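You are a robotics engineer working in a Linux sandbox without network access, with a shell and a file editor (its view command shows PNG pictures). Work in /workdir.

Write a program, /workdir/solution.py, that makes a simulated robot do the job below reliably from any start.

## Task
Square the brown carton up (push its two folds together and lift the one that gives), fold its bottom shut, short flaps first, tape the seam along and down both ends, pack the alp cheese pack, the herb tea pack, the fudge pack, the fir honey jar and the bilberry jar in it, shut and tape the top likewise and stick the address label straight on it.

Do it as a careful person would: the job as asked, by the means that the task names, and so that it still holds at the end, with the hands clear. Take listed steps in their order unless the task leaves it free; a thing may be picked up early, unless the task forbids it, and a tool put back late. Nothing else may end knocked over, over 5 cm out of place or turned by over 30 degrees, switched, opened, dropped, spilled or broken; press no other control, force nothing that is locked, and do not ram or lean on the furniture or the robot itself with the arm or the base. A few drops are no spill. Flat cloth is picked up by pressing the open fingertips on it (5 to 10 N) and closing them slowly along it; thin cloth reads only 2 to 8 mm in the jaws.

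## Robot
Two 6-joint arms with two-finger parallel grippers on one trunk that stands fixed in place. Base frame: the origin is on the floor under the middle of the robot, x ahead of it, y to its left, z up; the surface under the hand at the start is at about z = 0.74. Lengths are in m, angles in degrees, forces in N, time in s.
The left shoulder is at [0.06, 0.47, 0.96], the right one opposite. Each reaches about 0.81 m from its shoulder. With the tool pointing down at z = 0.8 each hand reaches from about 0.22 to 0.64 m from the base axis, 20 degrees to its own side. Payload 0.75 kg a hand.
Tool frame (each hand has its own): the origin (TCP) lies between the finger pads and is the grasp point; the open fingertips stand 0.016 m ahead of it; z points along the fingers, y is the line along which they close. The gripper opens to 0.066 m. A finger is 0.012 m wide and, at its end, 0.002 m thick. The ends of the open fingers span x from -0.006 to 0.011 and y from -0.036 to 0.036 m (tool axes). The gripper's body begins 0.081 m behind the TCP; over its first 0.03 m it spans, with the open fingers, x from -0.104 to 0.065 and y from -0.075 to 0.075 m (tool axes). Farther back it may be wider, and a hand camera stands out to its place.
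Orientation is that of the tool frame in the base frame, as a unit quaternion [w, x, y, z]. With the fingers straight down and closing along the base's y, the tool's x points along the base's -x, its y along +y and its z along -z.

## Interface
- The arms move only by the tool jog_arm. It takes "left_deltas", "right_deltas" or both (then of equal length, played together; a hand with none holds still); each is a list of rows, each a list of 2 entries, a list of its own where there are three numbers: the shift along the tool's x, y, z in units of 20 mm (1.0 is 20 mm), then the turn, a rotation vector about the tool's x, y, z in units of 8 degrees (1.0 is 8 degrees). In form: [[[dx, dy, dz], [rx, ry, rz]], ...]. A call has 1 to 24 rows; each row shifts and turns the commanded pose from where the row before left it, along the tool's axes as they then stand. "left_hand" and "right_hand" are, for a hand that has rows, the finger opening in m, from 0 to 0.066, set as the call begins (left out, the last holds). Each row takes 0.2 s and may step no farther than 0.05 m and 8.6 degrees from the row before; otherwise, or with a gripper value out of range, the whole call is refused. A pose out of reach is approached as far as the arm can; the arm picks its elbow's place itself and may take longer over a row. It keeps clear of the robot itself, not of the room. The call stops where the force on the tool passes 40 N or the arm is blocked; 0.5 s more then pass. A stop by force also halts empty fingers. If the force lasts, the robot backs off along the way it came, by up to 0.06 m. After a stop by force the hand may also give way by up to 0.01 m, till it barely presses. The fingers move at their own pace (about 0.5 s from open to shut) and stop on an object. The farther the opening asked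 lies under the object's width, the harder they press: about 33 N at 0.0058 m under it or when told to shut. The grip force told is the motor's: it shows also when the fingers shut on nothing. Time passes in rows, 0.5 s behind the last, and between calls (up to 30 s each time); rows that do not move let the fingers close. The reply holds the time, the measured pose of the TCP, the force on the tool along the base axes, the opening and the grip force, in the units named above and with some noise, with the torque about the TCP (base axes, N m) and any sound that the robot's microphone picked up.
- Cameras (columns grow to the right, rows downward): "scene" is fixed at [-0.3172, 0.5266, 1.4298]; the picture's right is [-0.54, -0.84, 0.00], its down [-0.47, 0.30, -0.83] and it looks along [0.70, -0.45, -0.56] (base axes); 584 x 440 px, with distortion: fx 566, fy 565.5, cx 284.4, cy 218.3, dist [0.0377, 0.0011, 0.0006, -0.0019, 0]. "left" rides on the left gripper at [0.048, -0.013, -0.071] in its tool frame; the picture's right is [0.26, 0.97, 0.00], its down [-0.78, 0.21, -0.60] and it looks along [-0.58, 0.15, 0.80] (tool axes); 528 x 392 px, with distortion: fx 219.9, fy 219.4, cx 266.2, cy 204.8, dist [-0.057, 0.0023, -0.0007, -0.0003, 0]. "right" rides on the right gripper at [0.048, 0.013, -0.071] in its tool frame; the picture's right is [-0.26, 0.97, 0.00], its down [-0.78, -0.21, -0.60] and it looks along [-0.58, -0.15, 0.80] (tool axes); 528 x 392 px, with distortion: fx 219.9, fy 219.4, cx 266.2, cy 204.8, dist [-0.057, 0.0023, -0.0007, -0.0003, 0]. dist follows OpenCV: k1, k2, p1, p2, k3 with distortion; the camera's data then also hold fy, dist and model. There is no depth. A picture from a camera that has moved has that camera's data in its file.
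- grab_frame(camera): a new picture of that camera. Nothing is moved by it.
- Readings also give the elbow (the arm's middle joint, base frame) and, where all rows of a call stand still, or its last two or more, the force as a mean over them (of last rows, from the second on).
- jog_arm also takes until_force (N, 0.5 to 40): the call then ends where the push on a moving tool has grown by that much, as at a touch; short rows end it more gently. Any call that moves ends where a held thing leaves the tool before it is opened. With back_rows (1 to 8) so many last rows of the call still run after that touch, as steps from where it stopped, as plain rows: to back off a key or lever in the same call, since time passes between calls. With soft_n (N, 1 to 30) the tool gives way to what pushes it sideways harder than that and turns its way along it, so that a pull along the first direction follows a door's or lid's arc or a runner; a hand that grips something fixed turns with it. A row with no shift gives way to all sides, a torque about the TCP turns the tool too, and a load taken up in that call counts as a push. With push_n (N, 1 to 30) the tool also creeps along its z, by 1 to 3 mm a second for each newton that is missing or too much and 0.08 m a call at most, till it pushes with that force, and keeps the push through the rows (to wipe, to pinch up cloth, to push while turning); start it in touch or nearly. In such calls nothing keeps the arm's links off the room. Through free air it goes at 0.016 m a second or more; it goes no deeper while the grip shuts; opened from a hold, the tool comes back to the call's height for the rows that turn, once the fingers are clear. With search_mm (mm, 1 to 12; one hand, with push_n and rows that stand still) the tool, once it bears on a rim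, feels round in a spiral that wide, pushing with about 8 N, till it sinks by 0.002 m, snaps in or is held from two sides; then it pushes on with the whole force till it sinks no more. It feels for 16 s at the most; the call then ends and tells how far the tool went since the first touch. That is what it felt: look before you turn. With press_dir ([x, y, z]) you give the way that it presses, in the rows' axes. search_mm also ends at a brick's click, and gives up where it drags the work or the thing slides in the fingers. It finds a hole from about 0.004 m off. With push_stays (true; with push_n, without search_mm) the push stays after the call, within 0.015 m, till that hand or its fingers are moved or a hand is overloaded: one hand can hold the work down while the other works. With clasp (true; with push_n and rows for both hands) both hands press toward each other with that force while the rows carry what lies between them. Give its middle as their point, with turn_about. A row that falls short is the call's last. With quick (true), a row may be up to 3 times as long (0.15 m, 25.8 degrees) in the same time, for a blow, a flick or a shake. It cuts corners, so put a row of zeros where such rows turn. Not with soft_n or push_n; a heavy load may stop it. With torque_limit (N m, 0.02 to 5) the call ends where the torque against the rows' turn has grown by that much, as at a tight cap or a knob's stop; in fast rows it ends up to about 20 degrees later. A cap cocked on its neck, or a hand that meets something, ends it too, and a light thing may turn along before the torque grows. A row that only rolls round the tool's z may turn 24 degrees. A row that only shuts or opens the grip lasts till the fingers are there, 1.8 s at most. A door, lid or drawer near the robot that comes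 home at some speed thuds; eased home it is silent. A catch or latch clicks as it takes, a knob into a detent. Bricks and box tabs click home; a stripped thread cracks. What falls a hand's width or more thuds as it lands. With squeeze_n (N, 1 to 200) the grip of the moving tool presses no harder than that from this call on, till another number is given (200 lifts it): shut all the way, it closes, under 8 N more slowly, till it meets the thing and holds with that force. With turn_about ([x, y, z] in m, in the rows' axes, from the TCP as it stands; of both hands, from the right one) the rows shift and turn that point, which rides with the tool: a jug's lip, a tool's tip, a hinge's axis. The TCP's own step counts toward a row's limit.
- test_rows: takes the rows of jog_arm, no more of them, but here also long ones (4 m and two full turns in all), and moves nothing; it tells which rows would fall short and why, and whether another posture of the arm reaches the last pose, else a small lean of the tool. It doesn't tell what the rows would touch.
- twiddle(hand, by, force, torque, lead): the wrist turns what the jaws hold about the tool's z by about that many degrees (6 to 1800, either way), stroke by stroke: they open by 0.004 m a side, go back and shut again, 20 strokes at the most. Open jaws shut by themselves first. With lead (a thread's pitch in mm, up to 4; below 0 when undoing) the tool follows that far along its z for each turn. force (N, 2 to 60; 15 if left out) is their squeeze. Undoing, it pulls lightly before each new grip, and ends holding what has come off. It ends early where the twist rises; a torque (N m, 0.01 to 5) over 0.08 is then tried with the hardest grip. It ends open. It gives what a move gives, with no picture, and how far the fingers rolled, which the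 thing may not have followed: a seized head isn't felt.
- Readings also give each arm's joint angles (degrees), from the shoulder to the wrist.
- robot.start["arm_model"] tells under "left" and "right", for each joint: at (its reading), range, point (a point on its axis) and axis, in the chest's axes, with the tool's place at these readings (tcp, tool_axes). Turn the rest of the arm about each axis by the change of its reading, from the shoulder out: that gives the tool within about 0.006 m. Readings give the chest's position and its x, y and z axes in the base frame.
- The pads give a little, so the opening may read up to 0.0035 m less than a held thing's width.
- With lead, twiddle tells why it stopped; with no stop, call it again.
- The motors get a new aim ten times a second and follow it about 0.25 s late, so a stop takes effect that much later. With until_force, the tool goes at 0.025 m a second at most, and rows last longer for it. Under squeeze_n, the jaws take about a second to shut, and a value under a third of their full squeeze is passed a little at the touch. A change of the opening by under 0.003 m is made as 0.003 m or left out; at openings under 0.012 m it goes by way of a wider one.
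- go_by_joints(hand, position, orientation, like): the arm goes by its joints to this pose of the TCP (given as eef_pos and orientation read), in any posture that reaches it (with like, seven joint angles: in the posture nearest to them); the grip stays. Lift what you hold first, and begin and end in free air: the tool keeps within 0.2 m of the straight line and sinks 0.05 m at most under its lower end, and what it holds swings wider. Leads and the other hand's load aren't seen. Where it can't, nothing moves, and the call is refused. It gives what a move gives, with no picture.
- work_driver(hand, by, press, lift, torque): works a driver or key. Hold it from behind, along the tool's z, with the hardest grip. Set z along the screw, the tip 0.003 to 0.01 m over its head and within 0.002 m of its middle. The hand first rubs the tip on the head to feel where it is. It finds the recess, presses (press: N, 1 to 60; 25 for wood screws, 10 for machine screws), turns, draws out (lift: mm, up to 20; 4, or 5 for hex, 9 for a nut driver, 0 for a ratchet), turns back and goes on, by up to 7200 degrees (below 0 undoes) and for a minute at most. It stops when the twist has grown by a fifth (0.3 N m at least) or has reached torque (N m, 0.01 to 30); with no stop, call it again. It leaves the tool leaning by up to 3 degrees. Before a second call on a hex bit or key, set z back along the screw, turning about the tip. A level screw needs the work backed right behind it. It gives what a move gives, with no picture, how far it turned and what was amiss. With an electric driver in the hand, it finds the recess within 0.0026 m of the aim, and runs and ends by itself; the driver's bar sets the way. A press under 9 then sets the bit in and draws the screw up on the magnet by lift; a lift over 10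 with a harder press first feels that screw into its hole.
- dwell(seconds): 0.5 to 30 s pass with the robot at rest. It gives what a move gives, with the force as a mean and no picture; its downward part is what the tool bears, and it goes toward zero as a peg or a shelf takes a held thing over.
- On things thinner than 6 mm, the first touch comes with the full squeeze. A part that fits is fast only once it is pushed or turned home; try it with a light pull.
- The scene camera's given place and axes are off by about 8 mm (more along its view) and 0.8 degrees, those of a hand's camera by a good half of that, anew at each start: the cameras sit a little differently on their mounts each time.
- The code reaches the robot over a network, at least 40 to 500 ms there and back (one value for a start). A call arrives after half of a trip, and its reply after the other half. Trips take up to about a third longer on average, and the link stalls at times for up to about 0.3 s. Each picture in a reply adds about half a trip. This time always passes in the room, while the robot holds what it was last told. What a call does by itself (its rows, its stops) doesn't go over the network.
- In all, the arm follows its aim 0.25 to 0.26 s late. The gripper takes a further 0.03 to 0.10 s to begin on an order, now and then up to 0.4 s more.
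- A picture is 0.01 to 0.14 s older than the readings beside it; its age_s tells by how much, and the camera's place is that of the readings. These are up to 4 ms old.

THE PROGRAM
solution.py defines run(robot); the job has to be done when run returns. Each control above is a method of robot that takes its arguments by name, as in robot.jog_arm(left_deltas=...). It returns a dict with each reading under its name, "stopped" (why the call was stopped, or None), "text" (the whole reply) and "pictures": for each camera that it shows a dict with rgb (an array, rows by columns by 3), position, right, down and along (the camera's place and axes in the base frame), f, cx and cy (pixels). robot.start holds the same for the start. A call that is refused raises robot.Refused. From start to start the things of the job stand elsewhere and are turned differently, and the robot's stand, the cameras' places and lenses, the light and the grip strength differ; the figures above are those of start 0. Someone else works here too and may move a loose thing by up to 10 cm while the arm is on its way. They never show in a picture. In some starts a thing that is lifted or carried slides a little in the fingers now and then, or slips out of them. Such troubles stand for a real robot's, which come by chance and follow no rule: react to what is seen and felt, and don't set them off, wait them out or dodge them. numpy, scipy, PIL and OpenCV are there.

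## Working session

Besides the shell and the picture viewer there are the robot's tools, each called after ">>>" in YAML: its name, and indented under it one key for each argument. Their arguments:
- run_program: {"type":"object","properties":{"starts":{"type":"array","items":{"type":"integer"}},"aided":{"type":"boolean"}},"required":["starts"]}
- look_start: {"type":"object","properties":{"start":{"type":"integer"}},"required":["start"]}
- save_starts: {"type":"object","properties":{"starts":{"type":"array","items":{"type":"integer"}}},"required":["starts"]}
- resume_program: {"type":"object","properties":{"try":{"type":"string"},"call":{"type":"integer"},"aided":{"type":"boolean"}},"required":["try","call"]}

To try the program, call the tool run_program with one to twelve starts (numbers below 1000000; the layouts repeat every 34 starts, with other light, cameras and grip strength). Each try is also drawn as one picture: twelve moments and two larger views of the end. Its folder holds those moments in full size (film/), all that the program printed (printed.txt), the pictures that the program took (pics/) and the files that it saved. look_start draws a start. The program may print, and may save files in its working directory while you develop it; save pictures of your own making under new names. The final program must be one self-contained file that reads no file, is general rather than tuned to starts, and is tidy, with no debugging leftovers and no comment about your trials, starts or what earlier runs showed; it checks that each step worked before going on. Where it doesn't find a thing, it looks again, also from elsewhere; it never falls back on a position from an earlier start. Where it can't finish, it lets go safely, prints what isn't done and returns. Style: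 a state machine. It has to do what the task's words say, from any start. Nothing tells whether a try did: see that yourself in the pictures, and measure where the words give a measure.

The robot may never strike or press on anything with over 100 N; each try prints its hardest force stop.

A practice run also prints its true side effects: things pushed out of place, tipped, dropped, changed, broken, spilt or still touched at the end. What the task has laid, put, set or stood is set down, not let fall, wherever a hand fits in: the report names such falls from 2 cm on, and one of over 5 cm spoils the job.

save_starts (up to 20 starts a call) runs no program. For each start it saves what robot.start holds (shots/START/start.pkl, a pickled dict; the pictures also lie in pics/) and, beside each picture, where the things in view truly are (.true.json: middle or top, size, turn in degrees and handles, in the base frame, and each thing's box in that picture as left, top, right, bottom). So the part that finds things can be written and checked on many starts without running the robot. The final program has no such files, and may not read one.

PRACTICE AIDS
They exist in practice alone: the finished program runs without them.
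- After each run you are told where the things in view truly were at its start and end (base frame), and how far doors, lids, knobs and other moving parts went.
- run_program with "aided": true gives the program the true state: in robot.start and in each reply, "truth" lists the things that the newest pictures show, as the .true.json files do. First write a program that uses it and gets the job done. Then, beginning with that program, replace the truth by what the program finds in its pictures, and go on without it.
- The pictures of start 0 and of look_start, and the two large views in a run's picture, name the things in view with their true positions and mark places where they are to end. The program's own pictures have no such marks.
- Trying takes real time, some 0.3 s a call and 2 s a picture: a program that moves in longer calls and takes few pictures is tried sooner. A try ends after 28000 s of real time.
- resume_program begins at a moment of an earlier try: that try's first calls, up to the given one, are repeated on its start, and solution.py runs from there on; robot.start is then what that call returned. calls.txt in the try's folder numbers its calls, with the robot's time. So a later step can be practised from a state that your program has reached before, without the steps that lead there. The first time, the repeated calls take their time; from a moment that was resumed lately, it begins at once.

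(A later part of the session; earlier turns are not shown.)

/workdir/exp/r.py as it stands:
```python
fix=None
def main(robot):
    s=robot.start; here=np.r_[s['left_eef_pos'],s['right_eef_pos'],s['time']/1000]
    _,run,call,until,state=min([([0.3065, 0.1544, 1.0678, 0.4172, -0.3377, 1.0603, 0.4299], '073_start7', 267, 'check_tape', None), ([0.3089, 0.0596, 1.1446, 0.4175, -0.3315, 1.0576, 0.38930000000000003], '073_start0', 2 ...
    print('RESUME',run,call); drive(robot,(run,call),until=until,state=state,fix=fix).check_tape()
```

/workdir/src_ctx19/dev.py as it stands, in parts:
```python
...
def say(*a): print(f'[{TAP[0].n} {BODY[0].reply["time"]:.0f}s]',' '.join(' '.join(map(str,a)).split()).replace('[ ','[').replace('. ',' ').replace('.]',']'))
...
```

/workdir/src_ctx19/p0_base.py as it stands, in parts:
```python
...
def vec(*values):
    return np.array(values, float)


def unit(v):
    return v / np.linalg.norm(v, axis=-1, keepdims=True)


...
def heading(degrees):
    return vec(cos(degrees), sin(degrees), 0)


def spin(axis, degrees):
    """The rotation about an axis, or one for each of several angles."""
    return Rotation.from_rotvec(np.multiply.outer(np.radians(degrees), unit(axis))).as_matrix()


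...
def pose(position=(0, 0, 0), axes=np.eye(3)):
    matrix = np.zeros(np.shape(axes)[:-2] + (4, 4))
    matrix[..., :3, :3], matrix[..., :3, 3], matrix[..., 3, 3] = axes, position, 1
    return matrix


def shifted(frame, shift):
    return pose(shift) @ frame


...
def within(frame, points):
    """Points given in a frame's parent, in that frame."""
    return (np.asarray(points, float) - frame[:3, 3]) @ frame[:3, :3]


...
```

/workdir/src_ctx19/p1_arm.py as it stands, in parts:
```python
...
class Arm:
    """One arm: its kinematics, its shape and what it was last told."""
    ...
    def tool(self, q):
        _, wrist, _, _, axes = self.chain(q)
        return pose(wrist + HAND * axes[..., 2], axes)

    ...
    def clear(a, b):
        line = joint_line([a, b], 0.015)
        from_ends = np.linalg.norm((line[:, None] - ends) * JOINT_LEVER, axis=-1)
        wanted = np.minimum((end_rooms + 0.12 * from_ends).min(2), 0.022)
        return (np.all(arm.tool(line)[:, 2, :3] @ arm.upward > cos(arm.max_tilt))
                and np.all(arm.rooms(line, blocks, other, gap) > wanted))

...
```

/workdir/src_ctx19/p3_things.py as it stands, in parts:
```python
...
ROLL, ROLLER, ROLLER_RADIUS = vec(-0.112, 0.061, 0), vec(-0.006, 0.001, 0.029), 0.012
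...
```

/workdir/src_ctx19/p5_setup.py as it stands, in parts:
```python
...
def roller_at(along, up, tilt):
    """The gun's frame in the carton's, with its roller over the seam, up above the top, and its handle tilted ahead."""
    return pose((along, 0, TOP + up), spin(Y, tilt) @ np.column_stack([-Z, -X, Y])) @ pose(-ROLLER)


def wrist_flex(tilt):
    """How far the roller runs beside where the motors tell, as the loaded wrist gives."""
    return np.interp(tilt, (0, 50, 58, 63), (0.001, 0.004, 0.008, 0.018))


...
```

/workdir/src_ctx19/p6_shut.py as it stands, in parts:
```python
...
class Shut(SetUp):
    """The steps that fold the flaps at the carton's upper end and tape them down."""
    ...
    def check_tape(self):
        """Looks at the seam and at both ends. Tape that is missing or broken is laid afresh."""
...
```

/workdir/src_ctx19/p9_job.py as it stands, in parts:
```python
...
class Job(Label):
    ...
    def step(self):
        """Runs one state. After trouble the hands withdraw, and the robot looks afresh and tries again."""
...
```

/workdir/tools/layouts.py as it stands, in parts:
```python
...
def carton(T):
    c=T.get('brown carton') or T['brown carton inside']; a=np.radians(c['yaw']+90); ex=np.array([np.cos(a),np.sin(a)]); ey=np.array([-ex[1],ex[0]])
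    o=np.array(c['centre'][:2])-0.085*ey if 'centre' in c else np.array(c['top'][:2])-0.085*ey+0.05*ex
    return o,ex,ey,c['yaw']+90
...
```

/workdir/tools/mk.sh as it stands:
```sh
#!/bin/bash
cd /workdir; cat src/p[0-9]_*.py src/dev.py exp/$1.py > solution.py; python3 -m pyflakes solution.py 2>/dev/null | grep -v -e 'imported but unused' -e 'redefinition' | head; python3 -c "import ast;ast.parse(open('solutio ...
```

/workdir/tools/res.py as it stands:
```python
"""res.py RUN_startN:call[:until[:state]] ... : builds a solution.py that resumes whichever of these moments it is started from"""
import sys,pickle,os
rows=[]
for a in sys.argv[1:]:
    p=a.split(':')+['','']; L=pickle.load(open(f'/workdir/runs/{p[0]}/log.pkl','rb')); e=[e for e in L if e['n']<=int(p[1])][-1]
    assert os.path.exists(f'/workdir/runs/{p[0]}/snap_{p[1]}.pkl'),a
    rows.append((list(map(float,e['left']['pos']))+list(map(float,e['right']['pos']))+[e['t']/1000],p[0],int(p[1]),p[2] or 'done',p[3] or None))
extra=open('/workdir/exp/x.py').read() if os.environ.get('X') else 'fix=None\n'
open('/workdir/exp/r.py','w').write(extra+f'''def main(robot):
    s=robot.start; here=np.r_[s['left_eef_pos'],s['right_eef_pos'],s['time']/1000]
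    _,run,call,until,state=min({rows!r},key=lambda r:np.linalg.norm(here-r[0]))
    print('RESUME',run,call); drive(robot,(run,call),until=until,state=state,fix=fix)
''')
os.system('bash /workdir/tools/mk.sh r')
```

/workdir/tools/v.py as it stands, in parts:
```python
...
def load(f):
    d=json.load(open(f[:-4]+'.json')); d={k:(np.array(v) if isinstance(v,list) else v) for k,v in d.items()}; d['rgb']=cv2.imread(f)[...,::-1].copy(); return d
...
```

```bash
cd /workdir && cat > exp/x.py <<'E'
VARIANTS=[(0,0),(5,0),(10,0),(0,0),(5,0),(10,0)]
VAR=[VARIANTS[0]]
def _roller(self, along, up, tilt):
    s,more=VAR[0]
    aside = self.swerve - wrist_flex(tilt) + more*np.interp(tilt,(50,63),(0,1))
    return self.carton.frame @ shifted(roller_at(along, up, tilt), aside * Y) @ pose(ROLLER,spin(Y,s*np.interp(tilt,(40,58,63),(0,0.6,1)))) @ pose(-ROLLER) @ np.linalg.inv(self.held)
Shut.roller=_roller
def fix(job):
    for v in job.fields.values(): v.rgb=v.brightness=v.roughness=None
    for k,v in enumerate(VARIANTS):
        VAR[0]=v; say('VARIANT',v); job.state='place_for_taping'; job.failures.clear()
        if k: job.failures['tape',job.upright,job.packed]=1
        while job.state not in('check_tape','done'): job.step()
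        if k==0:
            try: job.check_tape()
            except Trouble as t: say(t)
    job.state='done'
E
X=1 python3 tools/res.py 082_start108:171 082_start108:689 079_start52:594 079_start34:183
cat > tmp/t8.py <<'E'
import re,sys
for run in sys.argv[1:]:
    print(run); out=[]
    for l in open(f'/workdir/runs/{run}/printed.txt').read().splitlines():
        if 'VARIANT' in l:
            if out: print(' '.join(out))
            out=['  '+l.split('VARIANT')[1].ljust(16)]; box=None
        m=re.match(r'\[(\d+) \d+s\] gun \[([^\]]*)\]',l)
        if m and 'off' not in l: out.append(f'{m.group(1):>4s} dr {float(m.group(2).split()[0]):.0f}')
        m=re.match(r'\[(\d+) \d+s\] \[ ?(\S+) +(\S+) +(\S+) *\].*true \[(\S+) (\S+) (\S+)\] own \[(\S+) (\S+) (\S+)\] box \[(\S+) (\S+) \S+ (\S+)',l)
        if m:
            a,u,t=map(float,m.group(2,3,4)); y,z=int(m.group(6)),int(m.group(7)); b=[int(x) for x in m.group(11,12,13)]
            if (a,t)==(0.115,54): out.append(f'| {y:3d}'); box=b
            elif t==58: last=f'| {y:3d} z{z:<3d}'
            elif t==63 and a<0.14:
                if last: out.append(last+' ||'); last=None
                out.append(f'{y:3d} z{z:<3d}'+('r' if 'rip' in l else ' '))
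            elif (a,t)==(0.126,20): out.append(f'|| after {y:3d} box {b[0]-box[0]} {b[1]-box[1]} {b[2]-box[2]}')
        if 'While' in l: out.append('<<'+l[-60:]+'>>')
        m=re.search(r'near end \[([^\]]*)\]',l)
        if m: out.append('n:'+m.group(1))
    print(' '.join(out))
E
```

```text
(no output)
```

>>> resume_program:
  try: "082_start108"
  call: 689
  aided: true

```text
start 108: the program ran to its end; ended at 2245 s after 590 calls; force stops 0; side effects: none; picture: runs/083_start108/film.png
truly, at the start (base frame, m): brown carton middle [0.405, 0.048, 0.742], turned -78.0 degrees; alp cheese pack middle [0.362, 0.257, 0.761], turned 44.0 degrees; brown carton inside top [0.357, 0.038, 0.828], turned -78.0 degrees; herb tea pack middle [0.461, 0.297, 0.762], turned 86.0 degrees; fudge pack middle [0.639, 0.366, 0.756], turned 135.0 degrees; fir honey jar middle [0.365, 0.404, 0.764], turned 97.0 degrees; bilberry jar middle [0.534, 0.424, 0.764], turned -3.0 degrees; address label middle [0.413, -0.53, 0.815], turned -83.0 degrees; brown carton back bottom flap middle [0.343, -0.139, 0.752], turned to 0.0 degrees (shut 90.0, open 0.0); brown carton back wall middle [0.44, -0.119, 0.752], turned to 178.0 degrees (shut 90.0, open 0.0); brown carton front bottom flap middle [0.308, 0.028, 0.742], turned to 0.0 degrees (shut 90.0, open 0.0); brown carton left bottom flap middle [0.305, 0.063, 0.749], turned to 0.0 degrees (shut 90.0, open 0.0); brown carton left wall middle [0.398, 0.082, 0.749], turned to 2.0 degrees (shut 90.0, open 0.0); brown carton back top flap middle [0.536, -0.099, 0.752], turned to 0.0 degrees (shut 90.0, open 0.0); brown carton front top flap middle [0.502, 0.068, 0.742], turned to 0.0 degrees (shut 90.0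, open 0.0); brown carton left top flap middle [0.491, 0.101, 0.749], turned to 0.0 degrees (shut 90.0, open 0.0)
truly, at the end (base frame, m): brown carton middle [0.393, 0.044, 0.797], turned -22.0 degrees; address label middle [0.413, -0.53, 0.815], turned -83.0 degrees; brown carton front top flap middle [0.377, 0.003, 0.853], turned to 90.3 degrees (shut 90.0, open 0.0); brown carton left top flap middle [0.291, -0.007, 0.849], turned to 90.0 degrees (shut 90.0, open 0.0); brown carton right top flap middle [0.436, -0.069, 0.849], turned to 90.0 degrees (shut 90.0, open 0.0); brown carton back top flap middle [0.35, -0.079, 0.853], turned to 90.2 degrees (shut 90.0, open 0.0); red tape gun middle [0.48, -0.342, 0.769], turned -7.0 degrees; brown carton left wall middle [0.25, 0.007, 0.797], turned to 88.1 degrees (shut 90.0, open 0.0); brown carton right wall middle [0.476, -0.084, 0.797], turned to 88.1 degrees (shut 90.0, open 0.0); brown carton back wall middle [0.333, -0.12, 0.797], turned to 91.9 degrees (shut 90.0, open 0.0); label feeder middle [0.439, -0.527, 0.777], turned -83.0 degrees; leaflet middle [0.832, 0.033, 0.873], turned -90.0 degrees
truly, parts that move: brown carton back bottom flap turns from 90 (shut) to 0 (open) degrees: 0 at the start, -2.5 to 90.3 on the way, 90 at the end; brown carton back wall turns from 90 (shut) to 0 (open) degrees: 178 at the start, 45 to 178 on the way, 91.9 at the end; brown carton front bottom flap turns from 90 (shut) to 0 (open) degrees: 0 at the start, 0 to 90.3 on the way, 90 at the end; brown carton left bottom flap turns from 90 (shut) to 0 (open) degrees: 0 at the start, 0 to 148.4 on the way, 89.7 at the end; brown carton left wall turns from 90 (shut) to 0 (open) degrees: 2 at the start, 2 to 135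 on the way, 88.1 at the end; brown carton back top flap turns from 90 (shut) to 0 (open) degrees: 0 at the start, -87.1 to 90.3 on the way, 90.2 at the end; brown carton front top flap turns from 90 (shut) to 0 (open) degrees: 0 at the start, -84.5 to 90.3 on the way, 90.3 at the end; brown carton left top flap turns from 90 (shut) to 0 (open) degrees: 0 at the start, -87.9 to 127 on the way, 90 at the end
```

>>> resume_program:
  try: "079_start52"
  call: 594
  aided: true

```text
start 52: the program ran to its end; ended at 2055 s after 559 calls; force stops 1, the hardest at 40 N; side effects: none; picture: runs/084_start52/film.png
truly, at the start (base frame, m): brown carton middle [0.406, 0.202, 0.742], turned -105.0 degrees; alp cheese pack middle [0.287, 0.506, 0.761], turned -31.0 degrees; brown carton inside top [0.358, 0.215, 0.828], turned -105.0 degrees; herb tea pack middle [0.595, 0.359, 0.762], turned 116.0 degrees; fudge pack middle [0.412, 0.472, 0.756], turned 167.0 degrees; fir honey jar middle [0.423, 0.58, 0.764], turned -157.0 degrees; bilberry jar middle [0.568, 0.466, 0.764], turned -91.0 degrees; address label middle [0.41, -0.445, 0.815], turned -85.0 degrees; brown carton back wall middle [0.361, 0.038, 0.752], turned to 178.0 degrees (shut 90.0, open 0.0); brown carton back bottom flap middle [0.266, 0.065, 0.752], turned to 0.0 degrees (shut 90.0, open 0.0); brown carton back top flap middle [0.456, 0.012, 0.752], turned to 0.0 degrees (shut 90.0, open 0.0); brown carton right bottom flap middle [0.26, 0.03, 0.745], turned to -0.0 degrees (shut 90.0, open 0.0); brown carton front bottom flap middle [0.311, 0.228, 0.742], turned to 0.0 degrees (shut 90.0, open 0.0); brown carton front top flap middle [0.501, 0.176, 0.742], turned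 to 0.0 degrees (shut 90.0, open 0.0); brown carton left wall middle [0.416, 0.236, 0.749], turned to 2.0 degrees (shut 90.0, open 0.0); brown carton left bottom flap middle [0.324, 0.261, 0.749], turned to 0.0 degrees (shut 90.0, open 0.0)
truly, at the end (base frame, m): brown carton middle [0.415, 0.048, 0.797], turned -21.0 degrees; address label middle [0.41, -0.445, 0.815], turned -85.0 degrees; brown carton front top flap middle [0.399, 0.008, 0.853], turned to 90.2 degrees (shut 90.0, open 0.0); brown carton left top flap middle [0.309, -0.005, 0.849], turned to 89.9 degrees (shut 90.0, open 0.0); brown carton right top flap middle [0.456, -0.061, 0.849], turned to 89.9 degrees (shut 90.0, open 0.0); brown carton back top flap middle [0.366, -0.073, 0.853], turned to 90.2 degrees (shut 90.0, open 0.0); brown carton left wall middle [0.269, 0.011, 0.797], turned to 90.2 degrees (shut 90.0, open 0.0); red tape gun middle [0.535, -0.279, 0.769], turned 3.0 degrees; brown carton right wall middle [0.496, -0.077, 0.797], turned to 90.2 degrees (shut 90.0, open 0.0); brown carton back wall middle [0.351, -0.114, 0.797], turned to 89.8 degrees (shut 90.0, open 0.0); label feeder middle [0.436, -0.443, 0.777], turned -85.0 degrees; leaflet middle [0.739, 0.056, 0.873], turned -92.0 degrees
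truly, parts that move: brown carton back wall turns from 90 (shut) to 0 (open) degrees: 178 at the start, 45 to 178 on the way, 89.8 at the end; brown carton back bottom flap turns from 90 (shut) to 0 (open) degrees: 0 at the start, -2.5 to 90.4 on the way, 90 at the end; brown carton back top flap turns from 90 (shut) to 0 (open) degrees: 0 at the start, -86 to 90.3 on the way, 90.2 at the end; brown carton right bottom flap turns from 90 (shut) to 0 (open) degrees: -0 at the start, -0 to 148.2 on the way, 89.7 at the end; brown carton front bottom flap turns from 90 (shut) to 0 (open) degrees: 0 at the start, 0 to 90.4 on the way, 90 at the end; brown carton front top flap turns from 90 (shut) to 0 (open) degrees: 0 at the start, -79 to 90.3 on the way, 90.2 at the end; brown carton left wall turns from 90 (shut) to 0 (open) degrees: 2 at the start, 2 to 135 on the way, 90.2 at the end; brown carton left bottom flap turns from 90 (shut) to 0 (open) degrees: 0 at the start, 0 to 147.3 on the way, 89.7 at the end
```

```bash
cd /workdir; python3 tmp/t8.py $(ls runs | tail -2)
```

```text
083_start108
   (0, 0)           714 dr 48 |   4 |   9 z-8  ||  22 z-13r  24 z-22   25 z-36   29 z-51  || after  -4 box 1 -1 0 n:81 34 2 2
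   (5, 0)           818 dr 47 |   6 |  11 z-9  ||  18 z-15r  25 z-25   25 z-38   25 z-54  || after   5 box 0 0 0
   (10, 0)          914 dr 47 |   4 |   9 z-11 ||  18 z-19r  18 z-28   18 z-39r  17 z-55r || after   0 box 4 -1 1
   (0, 0)          1013 dr 48 |   5 |  11 z-15 ||  21 z-17r  25 z-25   25 z-40   28 z-55  || after  -1 box 1 0 1
   (5, 0)          1114 dr 47 |   0 |   7 z-10 ||  16 z-14r  20 z-25r  26 z-41   27 z-54  || after   2 box 1 0 0
   (10, 0)         1208 dr 48 |   1 |   7 z-7  ||  22 z-13   23 z-25   22 z-39   24 z-52  || after   3 box 1 0 1
084_start52
   (0, 0)           632 dr 44 |  -2 |   8 z-16 ||   8 z-14r  11 z-21r  14 z-38r  20 z-53  || after  29 box 2 -1 0 n:68 66 65 64
   (5, 0)           735 dr 46 |  -2 |  12 z-11 ||  21 z-15r  25 z-25   28 z-39   28 z-53  || after  35 box 3 -1 1
   (10, 0)          825 dr 45 |  -2 |   9 z-10 ||  25 z-13   25 z-20   25 z-37   26 z-49  || after  34 box 3 -1 0
   (0, 0)           915 dr 45 |  -4 |   4 z-12 ||   6 z-13r   7 z-22r  12 z-37r  14 z-52  || after  22 box 2 0 0
   (5, 0)          1004 dr 46 |  -2 |   5 z-6  ||  16 z-9 r  16 z-15   19 z-30r  20 z-44r || after  28 box 1 0 0
   (10, 0)         1089 dr 44 |   1 |   5 z-16 ||  22 z-14r  19 z-23r  21 z-37r  20 z-50  || after  31 box 2 -1 1
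```

```bash
cd /workdir && sed -n 1,23p src/dev.py | cut -c1-260; sed -n 81,90p src/dev.py | cut -c1-200; python3 - <<'E'
import pickle
S=pickle.load(open('/workdir/runs/083_start108/shots.pkl','rb'))
e=[e for e in S if e['n']>770][0]; print(e.keys()); print([t for t in e['truth'] if 'gun' in t['name']])
E
```

```text
# ================================================================ development wrapper
import pickle, time, traceback, io, os
np.set_printoptions(precision=3, suppress=True, linewidth=200)
class Tap:
    def __init__(s, robot):
        s.robot, s.start, s.Refused, s.n, s.truth, s.shots, s.last, s.fresh = robot, robot.start, robot.Refused, 0, {}, [], robot.start, []
        s.keep(robot.start)
    def keep(s, r):
        if 'truth' in r: s.fresh = r['truth']
        for t in r.get('truth') or []: s.truth[t['name']] = dict(t, n=s.n)
        if 'left_eef_pos' in r: s.last = r
    def __getattr__(s, name):
        f = getattr(s.robot, name)
        def call(**k):
            r = f(**k); s.n += 1; s.keep(r)
            if 'left_eef_pos' in r: LOG.append(dict(n=s.n, t=r['time'], truth=r.get('truth'), stopped=r['stopped'], heard=r.get('heard'), text=' '.join(f'{x}: {r[x]}' for x in r if 'reach' in x), **{h: dict(pos=r[h+'_eef_pos'], quat=r[h+'_orientation'], q=r[h+
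            if name == 'jog_arm' and LOG[-1]['text']: print('      REACH', s.n, LOG[-1]['text'][:300])
            if name == 'grab_frame':
                b = BODY[0]
                s.shots.append(dict(n=s.n, cam=k['camera'], truth=r.get('truth'), read=[a.read.copy() for a in b.arms], gap=[b.opening(a) for a in b.arms], load=[a.load for a in b.arms], offsets=[a.offsets.copy() for a in b.arms]))
            return r
        return call
def true_carton(job):
    T={t['name'][13:]:t for t in TAP[0].fresh or [] if t['name'].startswith('brown carton')}
    V={'back bottom flap':(-.056,0,.08675),'front bottom flap':(-.056,0,-.08675),'back top flap':(.056,0,.08675),'front top flap':(.056,0,-.08675),
       'left bottom flap':(-.052,.12175,0),'right bottom flap':(-.052,-.12175,0),'left top flap':(.052,.12175,0),'right top flap':(.052,-.12175,0)}
    P={'':(0,0,-.08675),'back wall':(0,0,.08675),'left wall':(0,.12175,0),'right wall':(0,-.12175,0)}
    a=[(V[k],T[k]['pivot']) for k in V if k in T]+[(P[k],T[k]['centre']) for k in P if k in T]
    if len(a)<3: return None
    m=np.array([x[0] for x in a]); w=np.array([x[1] for x in a]); R=Rotation.align_vectors(w-w.mean(0),m-m.mean(0))[0].as_matrix(); c=w.mean(0)-R@m.mean(0)
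    x=R[:,1]*np.sign(R[:,1]@job.carton.frame[:3,0]); z=R[:,0]*np.sign(R[:,0]@job.carton.frame[:3,2])
    return pose(c,np.column_stack([x,np.cross(z,x),z]))
dict_keys(['n', 'cam', 'truth', 'read', 'gap', 'load', 'offsets'])
[{'name': 'red tape gun', 'centre': [0.131, 0.068, 0.906], 'size': [0.307, 0.125, 0.058], 'yaw': -36.0, 'tilt': 90, 'foot_top_z': [0.777, 1.035], 'handles': [[0.058, 0.121, 0.936]]}]
```

```bash
cd /workdir && cat > tmp/t9.py <<'E'
import sys,re
exec(open('/workdir/tools/off.py').read())
run,a,b=sys.argv[1],int(sys.argv[2]),int(sys.argv[3])
S={e['n']:e for e in pickle.load(open(f'/workdir/runs/{run}/shots.pkl','rb'))}; arm=Arm('right')
for l in open(f'/workdir/runs/{run}/printed.txt'):
    m=re.match(r'\[(\d+) \d+s\] \[ ?(\S+) +(\S+) +(\S+) *\].*true \[(\S+) (\S+) (\S+)\] own \[(\S+) (\S+) (\S+)\] box \[(\S+) (\S+) (\S+)\] (\S+) .*F \[([^\]]*)\] \[',l)
    if not m or not a<=int(m.group(1))<=b: continue
    e=S[int(m.group(1))]; g=[t for t in e['truth'] if 'gun' in t['name']][0]
    C=pose(vec(*map(float,m.group(11,12,13)))/1000,spin(Z,float(m.group(14))))
    c,h=within(C,vec(*g['centre'])),within(C,vec(*g['handles'][0])); q=e['read'][1]+e['offsets'][1]; T=np.linalg.inv(C)@arm.tool(q)
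    print(m.group(1),m.group(2,3,4),'roller',*m.group(5,6,7),'own',*m.group(8,9,10),'| handle y %.0f lat %.1f'%(h[1]*1000,np.degrees(np.arcsin(unit(c-h)[1]))),'| tcp y %.0f'%(T[1,3]*1000),'zax.y %.1f'%np.degrees(np.arcsin(T[1,2])),'q',q.round(),'F',m.group(15))
E
python3 tmp/t9.py 083_start108 750 785; echo;  python3 tmp/t9.py 082_start108 750 780
```

```text
751 ('0.115', '0.012', '54') roller 108 4 14 own 110 -7 0 | handle y -6 lat 2.8 | tcp y -17 zax.y -41.2 q [101.  31.  81. -71.  71.  40.] F -3 4 2
753 ('0.12', '0.012', '58') roller 112 6 15 own 115 -7 -0 | handle y -5 lat 2.9 | tcp y -17 zax.y -41.2 q [103.  34.  78. -73.  74.  40.] F -4 5 1
755 ('0.124', '0.012', '58') roller 116 4 14 own 117 -8 -1 | handle y -6 lat 2.9 | tcp y -19 zax.y -41.2 q [103.  35.  77. -73.  74.  40.] F -5 5 2
757 ('0.128', '0.012', '58') roller 120 2 14 own 122 -9 -1 | handle y -6 lat 2.3 | tcp y -18 zax.y -41.4 q [104.  35.  77. -73.  75.  39.] F -4 4 3
759 ('0.132', '0.012', '58') roller 124 5 14 own 126 -8 -0 | handle y -6 lat 2.9 | tcp y -18 zax.y -41.5 q [104.  36.  76. -73.  75.  39.] F -5 5 2
761 ('0.136', '0.012', '58') roller 142 9 -8 own 137 -7 -9 | handle y -4 lat 3.6 | tcp y -17 zax.y -41.5 q [105.  36.  75. -72.  75.  41.] F -4 5 -4
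763 ('0.136', '-0.012', '63') roller 142 22 -13 own 119 -12 0 | handle y -19 lat 9.3 | tcp y -26 zax.y -40.8 q [105.  43.  71. -76.  79.  33.] F 1 5 -4
765 ('0.136', '-0.025', '63') roller 143 24 -22 own 118 -15 -7 | handle y -23 lat 10.7 | tcp y -29 zax.y -40.7 q [105.  45.  70. -77.  79.  33.] F 5 3 -2
767 ('0.136', '-0.04', '63') roller 143 25 -36 own 117 -18 -23 | handle y -26 lat 12.0 | tcp y -32 zax.y -40.9 q [105.  46.  70. -77.  78.  35.] F 4 2 -2
769 ('0.136', '-0.054', '63') roller 143 29 -51 own 115 -16 -37 | handle y -26 lat 12.9 | tcp y -31 zax.y -40.8 q [105.  48.  71. -78.  78.  37.] F 7 -1 -2
771 ('0.148', '-0.054', '63') roller 156 22 -57 own 129 -21 -44 | handle y -29 lat 12.3 | tcp y -34 zax.y -41.1 q [106.  49.  68. -77.  78.  37.] F -5 4 -2
773 ('0.176', '-0.01', '40') roller 176 8 -16 own 162 -6 -16 | handle y -6 lat 3.0 | tcp y -19 zax.y -41.1 q [101.  29.  77. -60.  67.  37.] F 1 -3 -6
775 ('0.126', '0.08', '20') roller 127 -4 79 own 123 -10 74 | handle y -4 lat -0.1 | tcp y -18 zax.y -42.0 q [ 83.  11.  75. -33.  59.  16.] F 0 -1 -7

750 ('0.02', '0.012', '20') roller 11 4 15 own 13 2 8 | handle y 2 lat 0.3 | tcp y -7 zax.y -39.9 q [ 68.   7.  92. -27.  42.   7.] F -2 -1 5
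752 ('0.07', '0.012', '34') roller 53 -2 15 own 60 -4 2 | handle y -2 lat 0.1 | tcp y -13 zax.y -40.1 q [ 86.  14.  91. -53.  53.  30.] F -2 1 5
754 ('0.115', '0.012', '54') roller 103 -1 14 own 108 -4 -4 | handle y -1 lat -0.1 | tcp y -14 zax.y -40.3 q [102.  31.  81. -70.  72.  39.] F -5 5 2
756 ('0.12', '0.012', '58') roller 111 -3 13 own 114 -8 -5 | handle y -4 lat -0.0 | tcp y -17 zax.y -40.5 q [103.  35.  78. -72.  74.  39.] F -5 4 2
758 ('0.124', '0.012', '58') roller 115 -4 13 own 118 -8 -4 | handle y -2 lat -0.6 | tcp y -16 zax.y -40.6 q [104.  35.  78. -72.  75.  39.] F -4 4 0
760 ('0.128', '0.012', '58') roller 117 -2 14 own 121 -7 -5 | handle y -3 lat -0.0 | tcp y -16 zax.y -40.5 q [104.  36.  77. -72.  75.  39.] F -5 5 3
762 ('0.132', '0.012', '58') roller 123 -4 13 own 125 -8 -4 | handle y -3 lat -0.4 | tcp y -16 zax.y -40.7 q [104.  36.  76. -72.  76.  38.] F -5 5 2
764 ('0.136', '0.012', '58') roller 132 -4 10 own 131 -9 -5 | handle y -2 lat -0.6 | tcp y -17 zax.y -40.7 q [105.  37.  75. -71.  76.  38.] F -2 4 3
766 ('0.14', '0.012', '58') roller 147 0 -15 own 140 -4 -21 | handle y -1 lat 0.3 | tcp y -14 zax.y -40.0 q [105.  38.  74. -70.  76.  40.] F -4 5 -3
768 ('0.136', '-0.012', '63') roller 140 -5 -16 own 123 -12 -6 | handle y -10 lat -0.1 | tcp y -23 zax.y -40.2 q [106.  44.  70. -75.  79.  33.] F 3 6 -4
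770 ('0.136', '-0.025', '63') roller 139 -8 -25 own 123 -14 -15 | handle y -12 lat -0.6 | tcp y -25 zax.y -40.2 q [106.  45.  70. -75.  79.  33.] F 7 3 -3
772 ('0.136', '-0.04', '63') roller 140 -7 -39 own 122 -14 -30 | handle y -11 lat -0.4 | tcp y -24 zax.y -40.5 q [106.  46.  71. -76.  79.  35.] F 10 0 -2
774 ('0.136', '-0.054', '63') roller 140 -7 -53 own 121 -14 -43 | handle y -11 lat -0.4 | tcp y -24 zax.y -40.5 q [106.  48.  71. -76.  78.  37.] F 10 -0 -2
776 ('0.148', '-0.054', '63') roller 151 -9 -58 own 132 -18 -48 | handle y -15 lat 0.4 | tcp y -28 zax.y -40.4 q [106.  50.  68. -76.  79.  37.] F -5 4 -2
778 ('0.176', '-0.01', '40') roller 180 -1 -18 own 164 -5 -20 | handle y -3 lat -0.2 | tcp y -16 zax.y -40.1 q [102.  29.  76. -59.  68.  36.] F 4 -6 -5
780 ('0.126', '0.08', '20') roller 132 -8 79 own 125 -11 72 | handle y -7 lat -0.6 | tcp y -18 zax.y -40.8 q [ 84.  12.  73. -32.  61.  14.] F 0 -1 -7
```

```bash
cd /workdir && python3 tmp/t9.py 083_start108 1225 1280 | tail -14 | cut -c1-150; echo;  python3 tmp/t9.py 084_start52 632 700 | tail -22 | cut -c1-150; sed -n 200,222p src/p3_things.py
```

```text
1243 ('0.115', '0.012', '54') roller 107 1 14 own 110 -7 1 | handle y 18 lat -4.1 | tcp y -0 zax.y -46.9 q [102.  24.  94. -77.  64.  47.] F -4 4 2
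1245 ('0.12', '0.012', '58') roller 112 2 14 own 116 -9 1 | handle y 21 lat -4.6 | tcp y 2 zax.y -48.5 q [104.  26.  94. -81.  66.  49.] F 1 -1 2
1247 ('0.124', '0.012', '58') roller 115 3 14 own 118 -9 1 | handle y 22 lat -4.6 | tcp y 3 zax.y -48.7 q [104.  26.  94. -81.  66.  49.] F -4 4 1
1249 ('0.128', '0.012', '58') roller 120 2 13 own 123 -9 1 | handle y 23 lat -5.1 | tcp y 4 zax.y -48.6 q [105.  27.  93. -80.  67.  49.] F -4 4 1
1251 ('0.132', '0.012', '58') roller 125 2 13 own 128 -8 1 | handle y 24 lat -5.1 | tcp y 4 zax.y -48.7 q [105.  27.  93. -80.  67.  49.] F -3 3 1
1253 ('0.136', '0.012', '58') roller 136 0 7 own 137 -7 -3 | handle y 26 lat -6.2 | tcp y 6 zax.y -48.8 q [106.  28.  92. -79.  68.  49.] F -2 3 1
1255 ('0.14', '0.012', '58') roller 143 7 -7 own 141 -3 -13 | handle y 26 lat -4.5 | tcp y 7 zax.y -47.9 q [106.  28.  92. -78.  68.  50.] F -4 5 -4
1257 ('0.136', '-0.012', '63') roller 138 22 -13 own 120 -18 7 | handle y 19 lat -0.4 | tcp y 3 zax.y -51.9 q [107.  31.  96. -89.  70.  49.] F 11 -1 
1259 ('0.136', '-0.025', '63') roller 139 23 -25 own 120 -18 -4 | handle y 19 lat -0.1 | tcp y 3 zax.y -52.1 q [107.  33.  96. -90.  70.  50.] F 9 -2 
1261 ('0.136', '-0.04', '63') roller 139 22 -39 own 119 -19 -17 | handle y 19 lat -0.1 | tcp y 3 zax.y -52.2 q [107.  34.  96. -91.  70.  52.] F 10 -1
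1263 ('0.136', '-0.054', '63') roller 139 24 -52 own 119 -18 -30 | handle y 19 lat 0.4 | tcp y 3 zax.y -52.2 q [107.  36.  97. -91.  70.  54.] F 9 1 -
1265 ('0.148', '-0.054', '63') roller 147 21 -54 own 131 -21 -39 | handle y 15 lat 1.0 | tcp y -0 zax.y -52.0 q [108.  37.  94. -90.  70.  55.] F -4 3
1267 ('0.176', '-0.01', '40') roller 180 24 -10 own 163 -4 -10 | handle y -6 lat 7.0 | tcp y -18 zax.y -42.0 q [101.  25.  82. -62.  64.  38.] F 0 -1 
1269 ('0.126', '0.08', '20') roller 136 3 83 own 123 -8 79 | handle y -2 lat 1.1 | tcp y -17 zax.y -43.0 q [ 82.   9.  78. -32.  56.  13.] F -0 -1 -7

644 ('-0.136', '-0.002', '0') roller -134 -9 -2 own -114 -2 -3 | handle y 5 lat -1.9 | tcp y -13 zax.y -45.6 q [ 32.  25.  68.  31.  51. -40.] F -7 0 
646 ('-0.136', '0', '0') roller -135 -9 4 own -113 -2 1 | handle y 5 lat -2.1 | tcp y -12 zax.y -45.8 q [ 32.  25.  67.  31.  52. -40.] F -5 -1 -6
648 ('-0.136', '0.003', '0') roller -125 -10 15 own -106 -6 12 | handle y 4 lat -2.0 | tcp y -12 zax.y -46.5 q [ 32.  24.  67.  31.  52. -38.] F -2 -1
650 ('-0.136', '0.006', '0') roller -101 -9 17 own -96 -5 15 | handle y 4 lat -1.7 | tcp y -13 zax.y -46.3 q [ 33.  24.  67.  31.  53. -36.] F -3 -5 -
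652 ('-0.075', '0.012', '6') roller -81 0 16 own -78 1 11 | handle y 5 lat -1.4 | tcp y -11 zax.y -46.2 q [ 43.  15.  80.  18.  41. -36.] F -3 -6 7
654 ('-0.04', '0.012', '8') roller -50 1 16 own -47 1 11 | handle y 6 lat -1.2 | tcp y -10 zax.y -46.0 q [ 49.  11.  85.   9.  37. -27.] F -2 -6 7
660 ('0.02', '0.012', '20') roller 10 2 16 own 11 1 9 | handle y 7 lat -1.0 | tcp y -9 zax.y -46.3 q [ 67.   8.  93. -30.  34.  10.] F -1 -3 4
662 ('0.07', '0.012', '34') roller 55 -1 15 own 61 -3 4 | handle y 5 lat -1.3 | tcp y -11 zax.y -46.7 q [ 85.  14.  93. -60.  46.  36.] F -3 4 2
664 ('0.115', '0.012', '54') roller 105 -2 14 own 109 -6 -2 | handle y 4 lat -1.1 | tcp y -12 zax.y -47.2 q [100.  30.  84. -76.  66.  44.] F -4 4 2
666 ('0.12', '0.012', '58') roller 110 -3 13 own 114 -8 -2 | handle y 3 lat -1.0 | tcp y -13 zax.y -47.4 q [102.  34.  82. -79.  69.  44.] F -4 4 1
668 ('0.124', '0.012', '58') roller 115 -4 14 own 119 -9 -2 | handle y 3 lat -1.3 | tcp y -13 zax.y -47.5 q [102.  34.  81. -78.  69.  44.] F -5 4 0
670 ('0.128', '0.012', '58') roller 119 -5 14 own 122 -9 -2 | handle y 3 lat -1.6 | tcp y -13 zax.y -47.5 q [103.  35.  80. -78.  69.  44.] F -5 4 1
672 ('0.132', '0.012', '58') roller 124 -5 12 own 126 -8 -2 | handle y 4 lat -1.6 | tcp y -12 zax.y -47.5 q [103.  35.  80. -78.  70.  44.] F -3 4 1
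674 ('0.136', '0.012', '58') roller 147 8 -14 own 138 -7 -9 | handle y 5 lat 1.3 | tcp y -10 zax.y -47.6 q [104.  36.  79. -77.  70.  45.] F -4 5 -4
676 ('0.14', '0.012', '58') roller 149 8 -16 own 141 -5 -18 | handle y 4 lat 1.6 | tcp y -10 zax.y -46.9 q [104.  36.  78. -76.  71.  46.] F -3 5 -5
678 ('0.136', '-0.012', '63') roller 140 8 -14 own 119 -14 3 | handle y -8 lat 3.8 | tcp y -21 zax.y -47.2 q [104.  42.  74. -82.  74.  37.] F 3 4 -4
680 ('0.136', '-0.025', '63') roller 141 11 -21 own 118 -16 -3 | handle y -11 lat 5.2 | tcp y -24 zax.y -47.4 q [104.  44.  74. -82.  74.  37.] F 4 5 
682 ('0.136', '-0.04', '63') roller 142 14 -38 own 117 -17 -18 | handle y -14 lat 6.5 | tcp y -25 zax.y -47.4 q [104.  45.  74. -83.  74.  39.] F 8 1 
684 ('0.136', '-0.054', '63') roller 143 20 -53 own 117 -16 -33 | handle y -14 lat 8.1 | tcp y -24 zax.y -47.3 q [104.  47.  74. -84.  74.  41.] F 8 0
686 ('0.148', '-0.054', '63') roller 153 16 -55 own 129 -22 -42 | handle y -19 lat 8.7 | tcp y -29 zax.y -47.4 q [104.  49.  71. -83.  74.  41.] F -5 
688 ('0.176', '-0.01', '40') roller 187 32 -18 own 161 -5 -15 | handle y -2 lat 8.5 | tcp y -12 zax.y -47.2 q [100.  28.  80. -66.  62.  41.] F 4 -4 -
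690 ('0.126', '0.08', '20') roller 149 29 82 own 125 -9 77 | handle y -4 lat 8.4 | tcp y -14 zax.y -47.7 q [ 83.  11.  77. -36.  53.  18.] F 1 -1 -7
            pack("fudge pack", "red", 0.08, 0.048, 0.032), jar("fir honey jar", "yellow"), jar("bilberry jar", "white")]


# The tape gun's frame has its origin on the side plate at the nose, z along the roller and x from the handle to the nose.
ROLL, ROLLER, ROLLER_RADIUS = vec(-0.112, 0.061, 0), vec(-0.006, 0.001, 0.029), 0.012
GUN = np.concatenate([
    cuboid((-0.294, 0.0235, 0.012), (-0.165, 0.0445, 0.046)),
    placed(pose(ROLL), cylinder(0.0545, 0.004, 0.054)), placed(pose(ROLL), disc(0, 0, 0.004, 0.0545)),
    placed(pose(ROLLER), cylinder(ROLLER_RADIUS, -0.026, 0.027)), disc(*ROLLER[:2], 0.002, ROLLER_RADIUS),
    [((-0.06, 0.075, 0.005), (0.043, -0.08, 0), (0, 0, 0.048)),                 # the tape on its way to the roller
     ((-0.186, 0.075, 0.002), (0.106, 0, 0), (0, -0.058, 0)),                   # the side plate
     ((-0.003, 0.01, 0.002), (-0.077, 0.065, 0), (-0.1, 0, 0)),
     ((-0.186, 0.017, 0.002), (0.18, -0.02, 0), (0, 0.013, 0))]])
GUN_PARTS = (((-0.296, 0.022, 0), (-0.165, 0.047, 0.047)), ((-0.167, 0.01, 0), (-0.057, 0.095, 0.058)),
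             ((-0.146, 0.005, 0), (-0.078, 0.116, 0.058)), ((-0.08, -0.015, 0), (0.015, 0.045, 0.058)))


def tape_gun():
    face = np.concatenate([plate((-0.294, 0.023), (-0.165, 0.045, 0.05)), disc(*ROLL[:2], 0.05, 0.048)])
    return Thing("tape gun", "red", face, GUN, vec(-0.296, -0.015, 0), vec(0.015, 0.117, 0.058), range(-60, 61, 4),
                 parts=GUN_PARTS)
```

```bash
cd /workdir && cat > tmp/t10.py <<'E'
import sys,re,glob
exec(open('/workdir/tools/off.py').read())
rows=[]; arm=Arm('right')
for d in sorted(glob.glob('/workdir/runs/07[5-9]_*')+glob.glob('/workdir/runs/08[2-4]_*')):
    try: S={e['n']:e for e in pickle.load(open(d+'/shots.pkl','rb'))}; LG={e['n']:e for e in pickle.load(open(d+'/log.pkl','rb'))}
    except Exception: continue
    var=0; cur=None
    for l in open(d+'/printed.txt'):
        if 'VARIANT' in l: var=0 if '(0, 0)' in l else 1
        m=re.match(r'\[(\d+) \d+s\] gun \[([^\]]*)\]',l)
        if m and 'off' not in l: v=list(map(float,m.group(2).split())); cur=dict(run=d.split('/')[-1],n=int(m.group(1)),v=v[:3],lat={})
        m=re.match(r'\[(\d+) \d+s\] \[ ?(\S+) +(\S+) +(\S+) *\].*true \[(\S+) (\S+) (\S+)\] own \[(\S+) (\S+) (\S+)\] box \[(\S+) (\S+) (\S+)\] (\S+) .*F \[([^\]]*)\] \[',l)
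        if not m or var or cur is None: continue
        e=S[int(m.group(1))]; g=[t for t in e['truth'] if 'gun' in t['name']][0]
        C=pose(vec(*map(float,m.group(11,12,13)))/1000,spin(Z,float(m.group(14)))); c,h=within(C,vec(*g['centre'])),within(C,vec(*g['handles'][0]))
        k=tuple(map(float,m.group(2,3,4))); cur['lat'][k]=np.degrees(np.arcsin(unit(c-h)[1]))
        if k==(0.136,-0.054,63):
            L=LG[int(m.group(1))-1]['right']; cur['y']=int(m.group(6)); cur['gap']=L.get('gap'); cur['grip']=L.get('grip'); rows.append(cur); keys=L.keys()
print(keys,len(rows))
A=np.array([[r['v'][0],r['v'][1]*1000,r['v'][2]*1000,r['lat'].get((-0.04,0.012,8),0),r['lat'].get((0.115,0.012,54),0),r['lat'][0.136,-0.054,63],r['y'],r['gap']*1000] for r in rows])
print(np.corrcoef(A.T).round(2))
o=np.argsort(A[:,5])
for i in list(o[::5])+list(o[-14:]): print(rows[i]['run'],rows[i]['n'],A[i].round(1),rows[i]['grip'])
E
python3 tmp/t10.py; grep -n "def take_gun" -A22 src/p5_setup.py
```

```text
dict_keys(['pos', 'quat', 'q', 'F', 'gap', 'aim', 'off', 'push']) 76
[[ 1.   -0.53  0.23  0.03 -0.22 -0.6  -0.58 -0.01]
 [-0.53  1.   -0.31  0.27  0.37  0.46  0.45  0.24]
 [ 0.23 -0.31  1.   -0.23 -0.34 -0.32 -0.22 -0.29]
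 [ 0.03  0.27 -0.23  1.    0.69  0.18  0.15  0.17]
 [-0.22  0.37 -0.34  0.69  1.    0.4   0.39  0.18]
 [-0.6   0.46 -0.32  0.18  0.4   1.    0.9   0.06]
 [-0.58  0.45 -0.22  0.15  0.39  0.9   1.    0.29]
 [-0.01  0.24 -0.29  0.17  0.18  0.06  0.29  1.  ]]
082_start108 714 [49.4  7.  -2.  -0.4 -0.1 -0.4 -7.  23.1] None
078_start9 591 [49.6  2.  -4.  -0.7  0.3  0.6 -5.  23.8] None
078_start28 643 [50.3  1.  -3.  -0.8 -0.5  1.2 -4.  22.9] None
077_start12 661 [48.4  5.  -1.  -0.3 -0.3  1.3  2.  23.4] None
077_start24 210 [48.6  3.  -2.   0.6  0.8  1.7 -7.  22.8] None
078_start9 201 [50.   3.  -3.   0.1 -0.5  2.1 -3.  23.1] None
082_start107 212 [49.   3.  -3.   0.  -0.   2.5  2.  24. ] None
078_start26 587 [50.6  5.  -4.   0.   0.7  2.8  0.  24.4] None
077_start17 267 [51.3  4.  -2.  -0.4 -1.8  3.3 -6.  22.9] None
078_start30 619 [48.2  4.  -3.   0.9  0.7  3.9  1.  23.8] None
079_start35 594 [50.8  4.  -6.   0.1  0.9  5.  11.  25.4] None
079_start41 190 [48.   8.  -5.   0.1 -0.1  6.6 14.  24.8] None
079_start37 243 [48.7  6.  -6.   1.2  3.   9.5 -3.  22. ] None
076_start6 213 [47.4  6.  -7.  -1.  -0.4 11.4 18.  23.7] None
078_start31 697 [46.4 10.  -4.   0.7  3.1 12.8 31.  24.1] None
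082_start108 196 [46.8  6.  -5.  -0.9 -0.8 26.7 51.  21.7] None
075_start7 274 [47.4  5.  -7.  -0.2 -2.2 11.  27.  25.1] None
082_start102 628 [46.8  9.  -6.   0.7  2.4 11.  24.  23.6] None
079_start52 633 [45.9  5.  -3.  -0.7  2.2 11.1 27.  23.2] None
076_start6 213 [47.4  6.  -7.  -1.  -0.4 11.4 18.  23.7] None
079_start41 582 [47.3  8.  -8.   0.7  1.1 11.6 25.  25.1] None
077_start4 619 [47.4  5.   1.   0.6  2.  11.9 33.  23.4] None
079_start52 201 [46.5  7.  -4.   0.6 -0.1 12.1 12.  22.4] None
083_start108 1013 [47.6  8.  -3.   1.3  2.2 12.2 28.  23.8] None
078_start31 697 [46.4 10.  -4.   0.7  3.1 12.8 31.  24.1] None
083_start108 714 [48.   7.  -4.   1.3  2.8 12.9 29.  24.1] None
077_start11 631 [48.   8.  -4.   1.6  3.4 16.1 44.  24.1] None
077_start4 749 [47.7  5.  -3.   0.6  1.5 16.6 46.  23.8] None
079_start34 207 [48.   8.  -8.   1.4  4.3 17.7 41.  23.6] None
082_start108 196 [46.8  6.  -5.  -0.9 -0.8 26.7 51.  21.7] None
223:    def take_gun(self, roll):
224-        gun = self.gun
225-        self.approach({self.right: gun_grip(gun.place, roll)}, {self.right: 0.055}, {self.right: 0.09 * Z},
226-                      lambda: self.confirm_thing(gun))
227-        self.body.grip(self.right, 0, squeeze_n=200)
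228-        if not self.holds_gun():
229-            raise Trouble("the tape gun's handle is not in the hand")
230-
231-    def holds_gun(self):
232-        return 0.013 < self.body.opening(self.right) < 0.027
233-
234-    def leave_gun(self):
235-        self.body.grip(self.right, 0.055)
236-        self.body.move({self.right: shifted(self.right.target, 0.09 * Z)})
237-        self.find_thing(self.gun, 0.26, self.right)
238-
239-    def drag_flat(self, place):
240-        """Presses the open fingertips on the flat carton and draws it to a place."""
241-        starts, ends = {}, {}
242-        for arm in self.arms:
243-            def way(along, across, roll):
244-                hand = at_tip(vec(along, -across * arm.mirror, 0.017), spin(Z, roll) @ DOWN)
245-                return [on_table(*at) @ hand for at in (self.flat, place + 0.12 * (place - self.flat))]
```

```bash
cd /workdir && cat > exp/x.py <<'E'
# name, flex at (50,58,63), wall force, grip height
VARIANTS=[('flat',(4,4,4),5,25),('back',(8,6,2),5,25),('soft',(4,8,18),3,25),('high',(4,8,18),5,30),('flat',(4,4,4),5,25),('back',(8,6,2),5,25),('soft',(4,8,18),3,25),('high',(4,8,18),5,30)]
VAR=[VARIANTS[0]]
def wrist_flex(tilt): return np.interp(tilt,(0,50,58,63),(1,*VAR[0][1]))/1000
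_grip=gun_grip
def gun_grip(place,roll=180): return shifted(_grip(place,roll),(VAR[0][3]-25)/1000*Z)
_roll=Shut.roll
def roll2(self,stages,force,*a,**k):
    if force==(-5,0): force=(-VAR[0][2],0)
    return _roll(self,stages,force,*a,**k)
Shut.roll=roll2
def fix(job):
    for v in job.fields.values(): v.rgb=v.brightness=v.roughness=None
    for k,v in enumerate(VARIANTS):
        VAR[0]=v; say('VARIANT',v[0]); job.state='place_for_taping'; job.failures.clear()
        if k: job.failures['tape',job.upright,job.packed]=1
        while job.state not in('check_tape','done'): job.step()
    job.state='done'
E
X=1 python3 tools/res.py 082_start108:171 082_start108:689 079_start52:594 079_start34:183
cat > tmp/t8.py <<'E'
import re,sys
exec(open('/workdir/tools/off.py').read())
for run in sys.argv[1:]:
    print(run); out=[]; S={e['n']:e for e in pickle.load(open(f'/workdir/runs/{run}/shots.pkl','rb'))}
    for l in open(f'/workdir/runs/{run}/printed.txt').read().splitlines():
        if 'VARIANT' in l: print(' '.join(out)); out=[l.split('VARIANT')[1].ljust(8)]
        m=re.match(r'\[(\d+) \d+s\] gun \[([^\]]*)\]',l)
        if m and 'off' not in l:
            if any('after' in o for o in out): print(' '.join(out)); out=['        ']
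            v=list(map(float,m.group(2).split())); out.append(f'{m.group(1):>4s} dr {v[0]:.0f} {v[1]*1000:.0f} {v[2]*1000:.0f}'.ljust(17))
        m=re.match(r'\[(\d+) \d+s\] \[ ?(\S+) +(\S+) +(\S+) *\].*true \[(\S+) (\S+) (\S+)\] own \[(\S+) (\S+) (\S+)\] box \[(\S+) (\S+) (\S+)\] (\S+)',l)
        if m:
            a,u,t=map(float,m.group(2,3,4)); y,z=int(m.group(6)),int(m.group(7)); b=[int(x) for x in m.group(11,12,14)]
            g=[t for t in S[int(m.group(1))]['truth'] if 'gun' in t['name']][0]; lat=np.degrees(np.arcsin(unit(vec(*g['centre'])-g['handles'][0])@heading(b[2]+90))); s=f'{y:3d}/{lat:<2.0f}'
            if a==0.115: out.append('| '+s); box=b; last=None
            elif t>=56 and u>0: last=f'{s} z{z:<3d}'
            elif t>=56 and a<0.14:
                if last: out.append(last+' |'); last=None
                out.append(s+('r' if 'rip' in l else ' ')+(f'z{z:<3d}' if u>-0.02 or u<-0.05 else ''))
            elif (a,t)==(0.126,20): out.append(f'| after {y:3d} box {b[0]-box[0]} {b[1]-box[1]} {b[2]-box[2]}')
        if 'While' in l: out.append('<<'+l[16:70]+'>>')
        m=re.search(r'near end \[([^\]]*)\]',l)
        if m: out.append('n:'+m.group(1))
    print(' '.join(out))
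E
```

```text
(no output)
```

>>> resume_program:
  try: "082_start108"
  call: 689
  aided: true

```text
start 108: the program ran to its end; ended at 2617 s after 793 calls; force stops 0; side effects: none; picture: runs/085_start108/film.png
truly, at the start (base frame, m): brown carton middle [0.405, 0.048, 0.742], turned -78.0 degrees; alp cheese pack middle [0.362, 0.257, 0.761], turned 44.0 degrees; brown carton inside top [0.357, 0.038, 0.828], turned -78.0 degrees; herb tea pack middle [0.461, 0.297, 0.762], turned 86.0 degrees; fudge pack middle [0.639, 0.366, 0.756], turned 135.0 degrees; fir honey jar middle [0.365, 0.404, 0.764], turned 97.0 degrees; bilberry jar middle [0.534, 0.424, 0.764], turned -3.0 degrees; address label middle [0.413, -0.53, 0.815], turned -83.0 degrees; brown carton back bottom flap middle [0.343, -0.139, 0.752], turned to 0.0 degrees (shut 90.0, open 0.0); brown carton back wall middle [0.44, -0.119, 0.752], turned to 178.0 degrees (shut 90.0, open 0.0); brown carton front bottom flap middle [0.308, 0.028, 0.742], turned to 0.0 degrees (shut 90.0, open 0.0); brown carton left bottom flap middle [0.305, 0.063, 0.749], turned to 0.0 degrees (shut 90.0, open 0.0); brown carton left wall middle [0.398, 0.082, 0.749], turned to 2.0 degrees (shut 90.0, open 0.0); brown carton back top flap middle [0.536, -0.099, 0.752], turned to 0.0 degrees (shut 90.0, open 0.0); brown carton front top flap middle [0.502, 0.068, 0.742], turned to 0.0 degrees (shut 90.0, open 0.0); brown carton left top flap middle [0.491, 0.101, 0.749], turned to 0.0 degrees (shut 90.0, open 0.0)
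truly, at the end (base frame, m): brown carton middle [0.405, 0.056, 0.797], turned -22.0 degrees; address label middle [0.413, -0.53, 0.815], turned -83.0 degrees; brown carton front top flap middle [0.389, 0.016, 0.853], turned to 90.3 degrees (shut 90.0, open 0.0); brown carton left top flap middle [0.301, 0.006, 0.849], turned to 90.0 degrees (shut 90.0, open 0.0); brown carton right top flap middle [0.446, -0.055, 0.849], turned to 90.0 degrees (shut 90.0, open 0.0); brown carton back top flap middle [0.358, -0.066, 0.853], turned to 90.2 degrees (shut 90.0, open 0.0); red tape gun middle [0.478, -0.341, 0.769], turned -7.0 degrees; brown carton left wall middle [0.26, 0.021, 0.797], turned to 89.1 degrees (shut 90.0, open 0.0); brown carton right wall middle [0.486, -0.071, 0.797], turned to 89.1 degrees (shut 90.0, open 0.0); brown carton back wall middle [0.341, -0.106, 0.797], turned to 90.9 degrees (shut 90.0, open 0.0); label feeder middle [0.439, -0.527, 0.777], turned -83.0 degrees; leaflet middle [0.832, 0.033, 0.873], turned -90.0 degrees
truly, parts that move: brown carton back bottom flap turns from 90 (shut) to 0 (open) degrees: 0 at the start, 0 to 90 on the way, 90 at the end; brown carton back wall turns from 90 (shut) to 0 (open) degrees: 178 at the start, 90.9 to 178 on the way, 90.9 at the end; brown carton front bottom flap turns from 90 (shut) to 0 (open) degrees: 0 at the start, 0 to 90 on the way, 90 at the end; brown carton left bottom flap turns from 90 (shut) to 0 (open) degrees: 0 at the start, 0 to 0 on the way, 0 at the end; brown carton left wall turns from 90 (shut) to 0 (open) degrees: 2 at the start, 2 to 89.1 on the way, 89.1 at the end; brown carton back top flap turns from 90 (shut) to 0 (open) degrees: 0 at the start, 0 to 90.3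 on the way, 90.2 at the end; brown carton front top flap turns from 90 (shut) to 0 (open) degrees: 0 at the start, 0 to 90.3 on the way, 90.3 at the end; brown carton left top flap turns from 90 (shut) to 0 (open) degrees: 0 at the start, 0 to 90 on the way, 90 at the end
```

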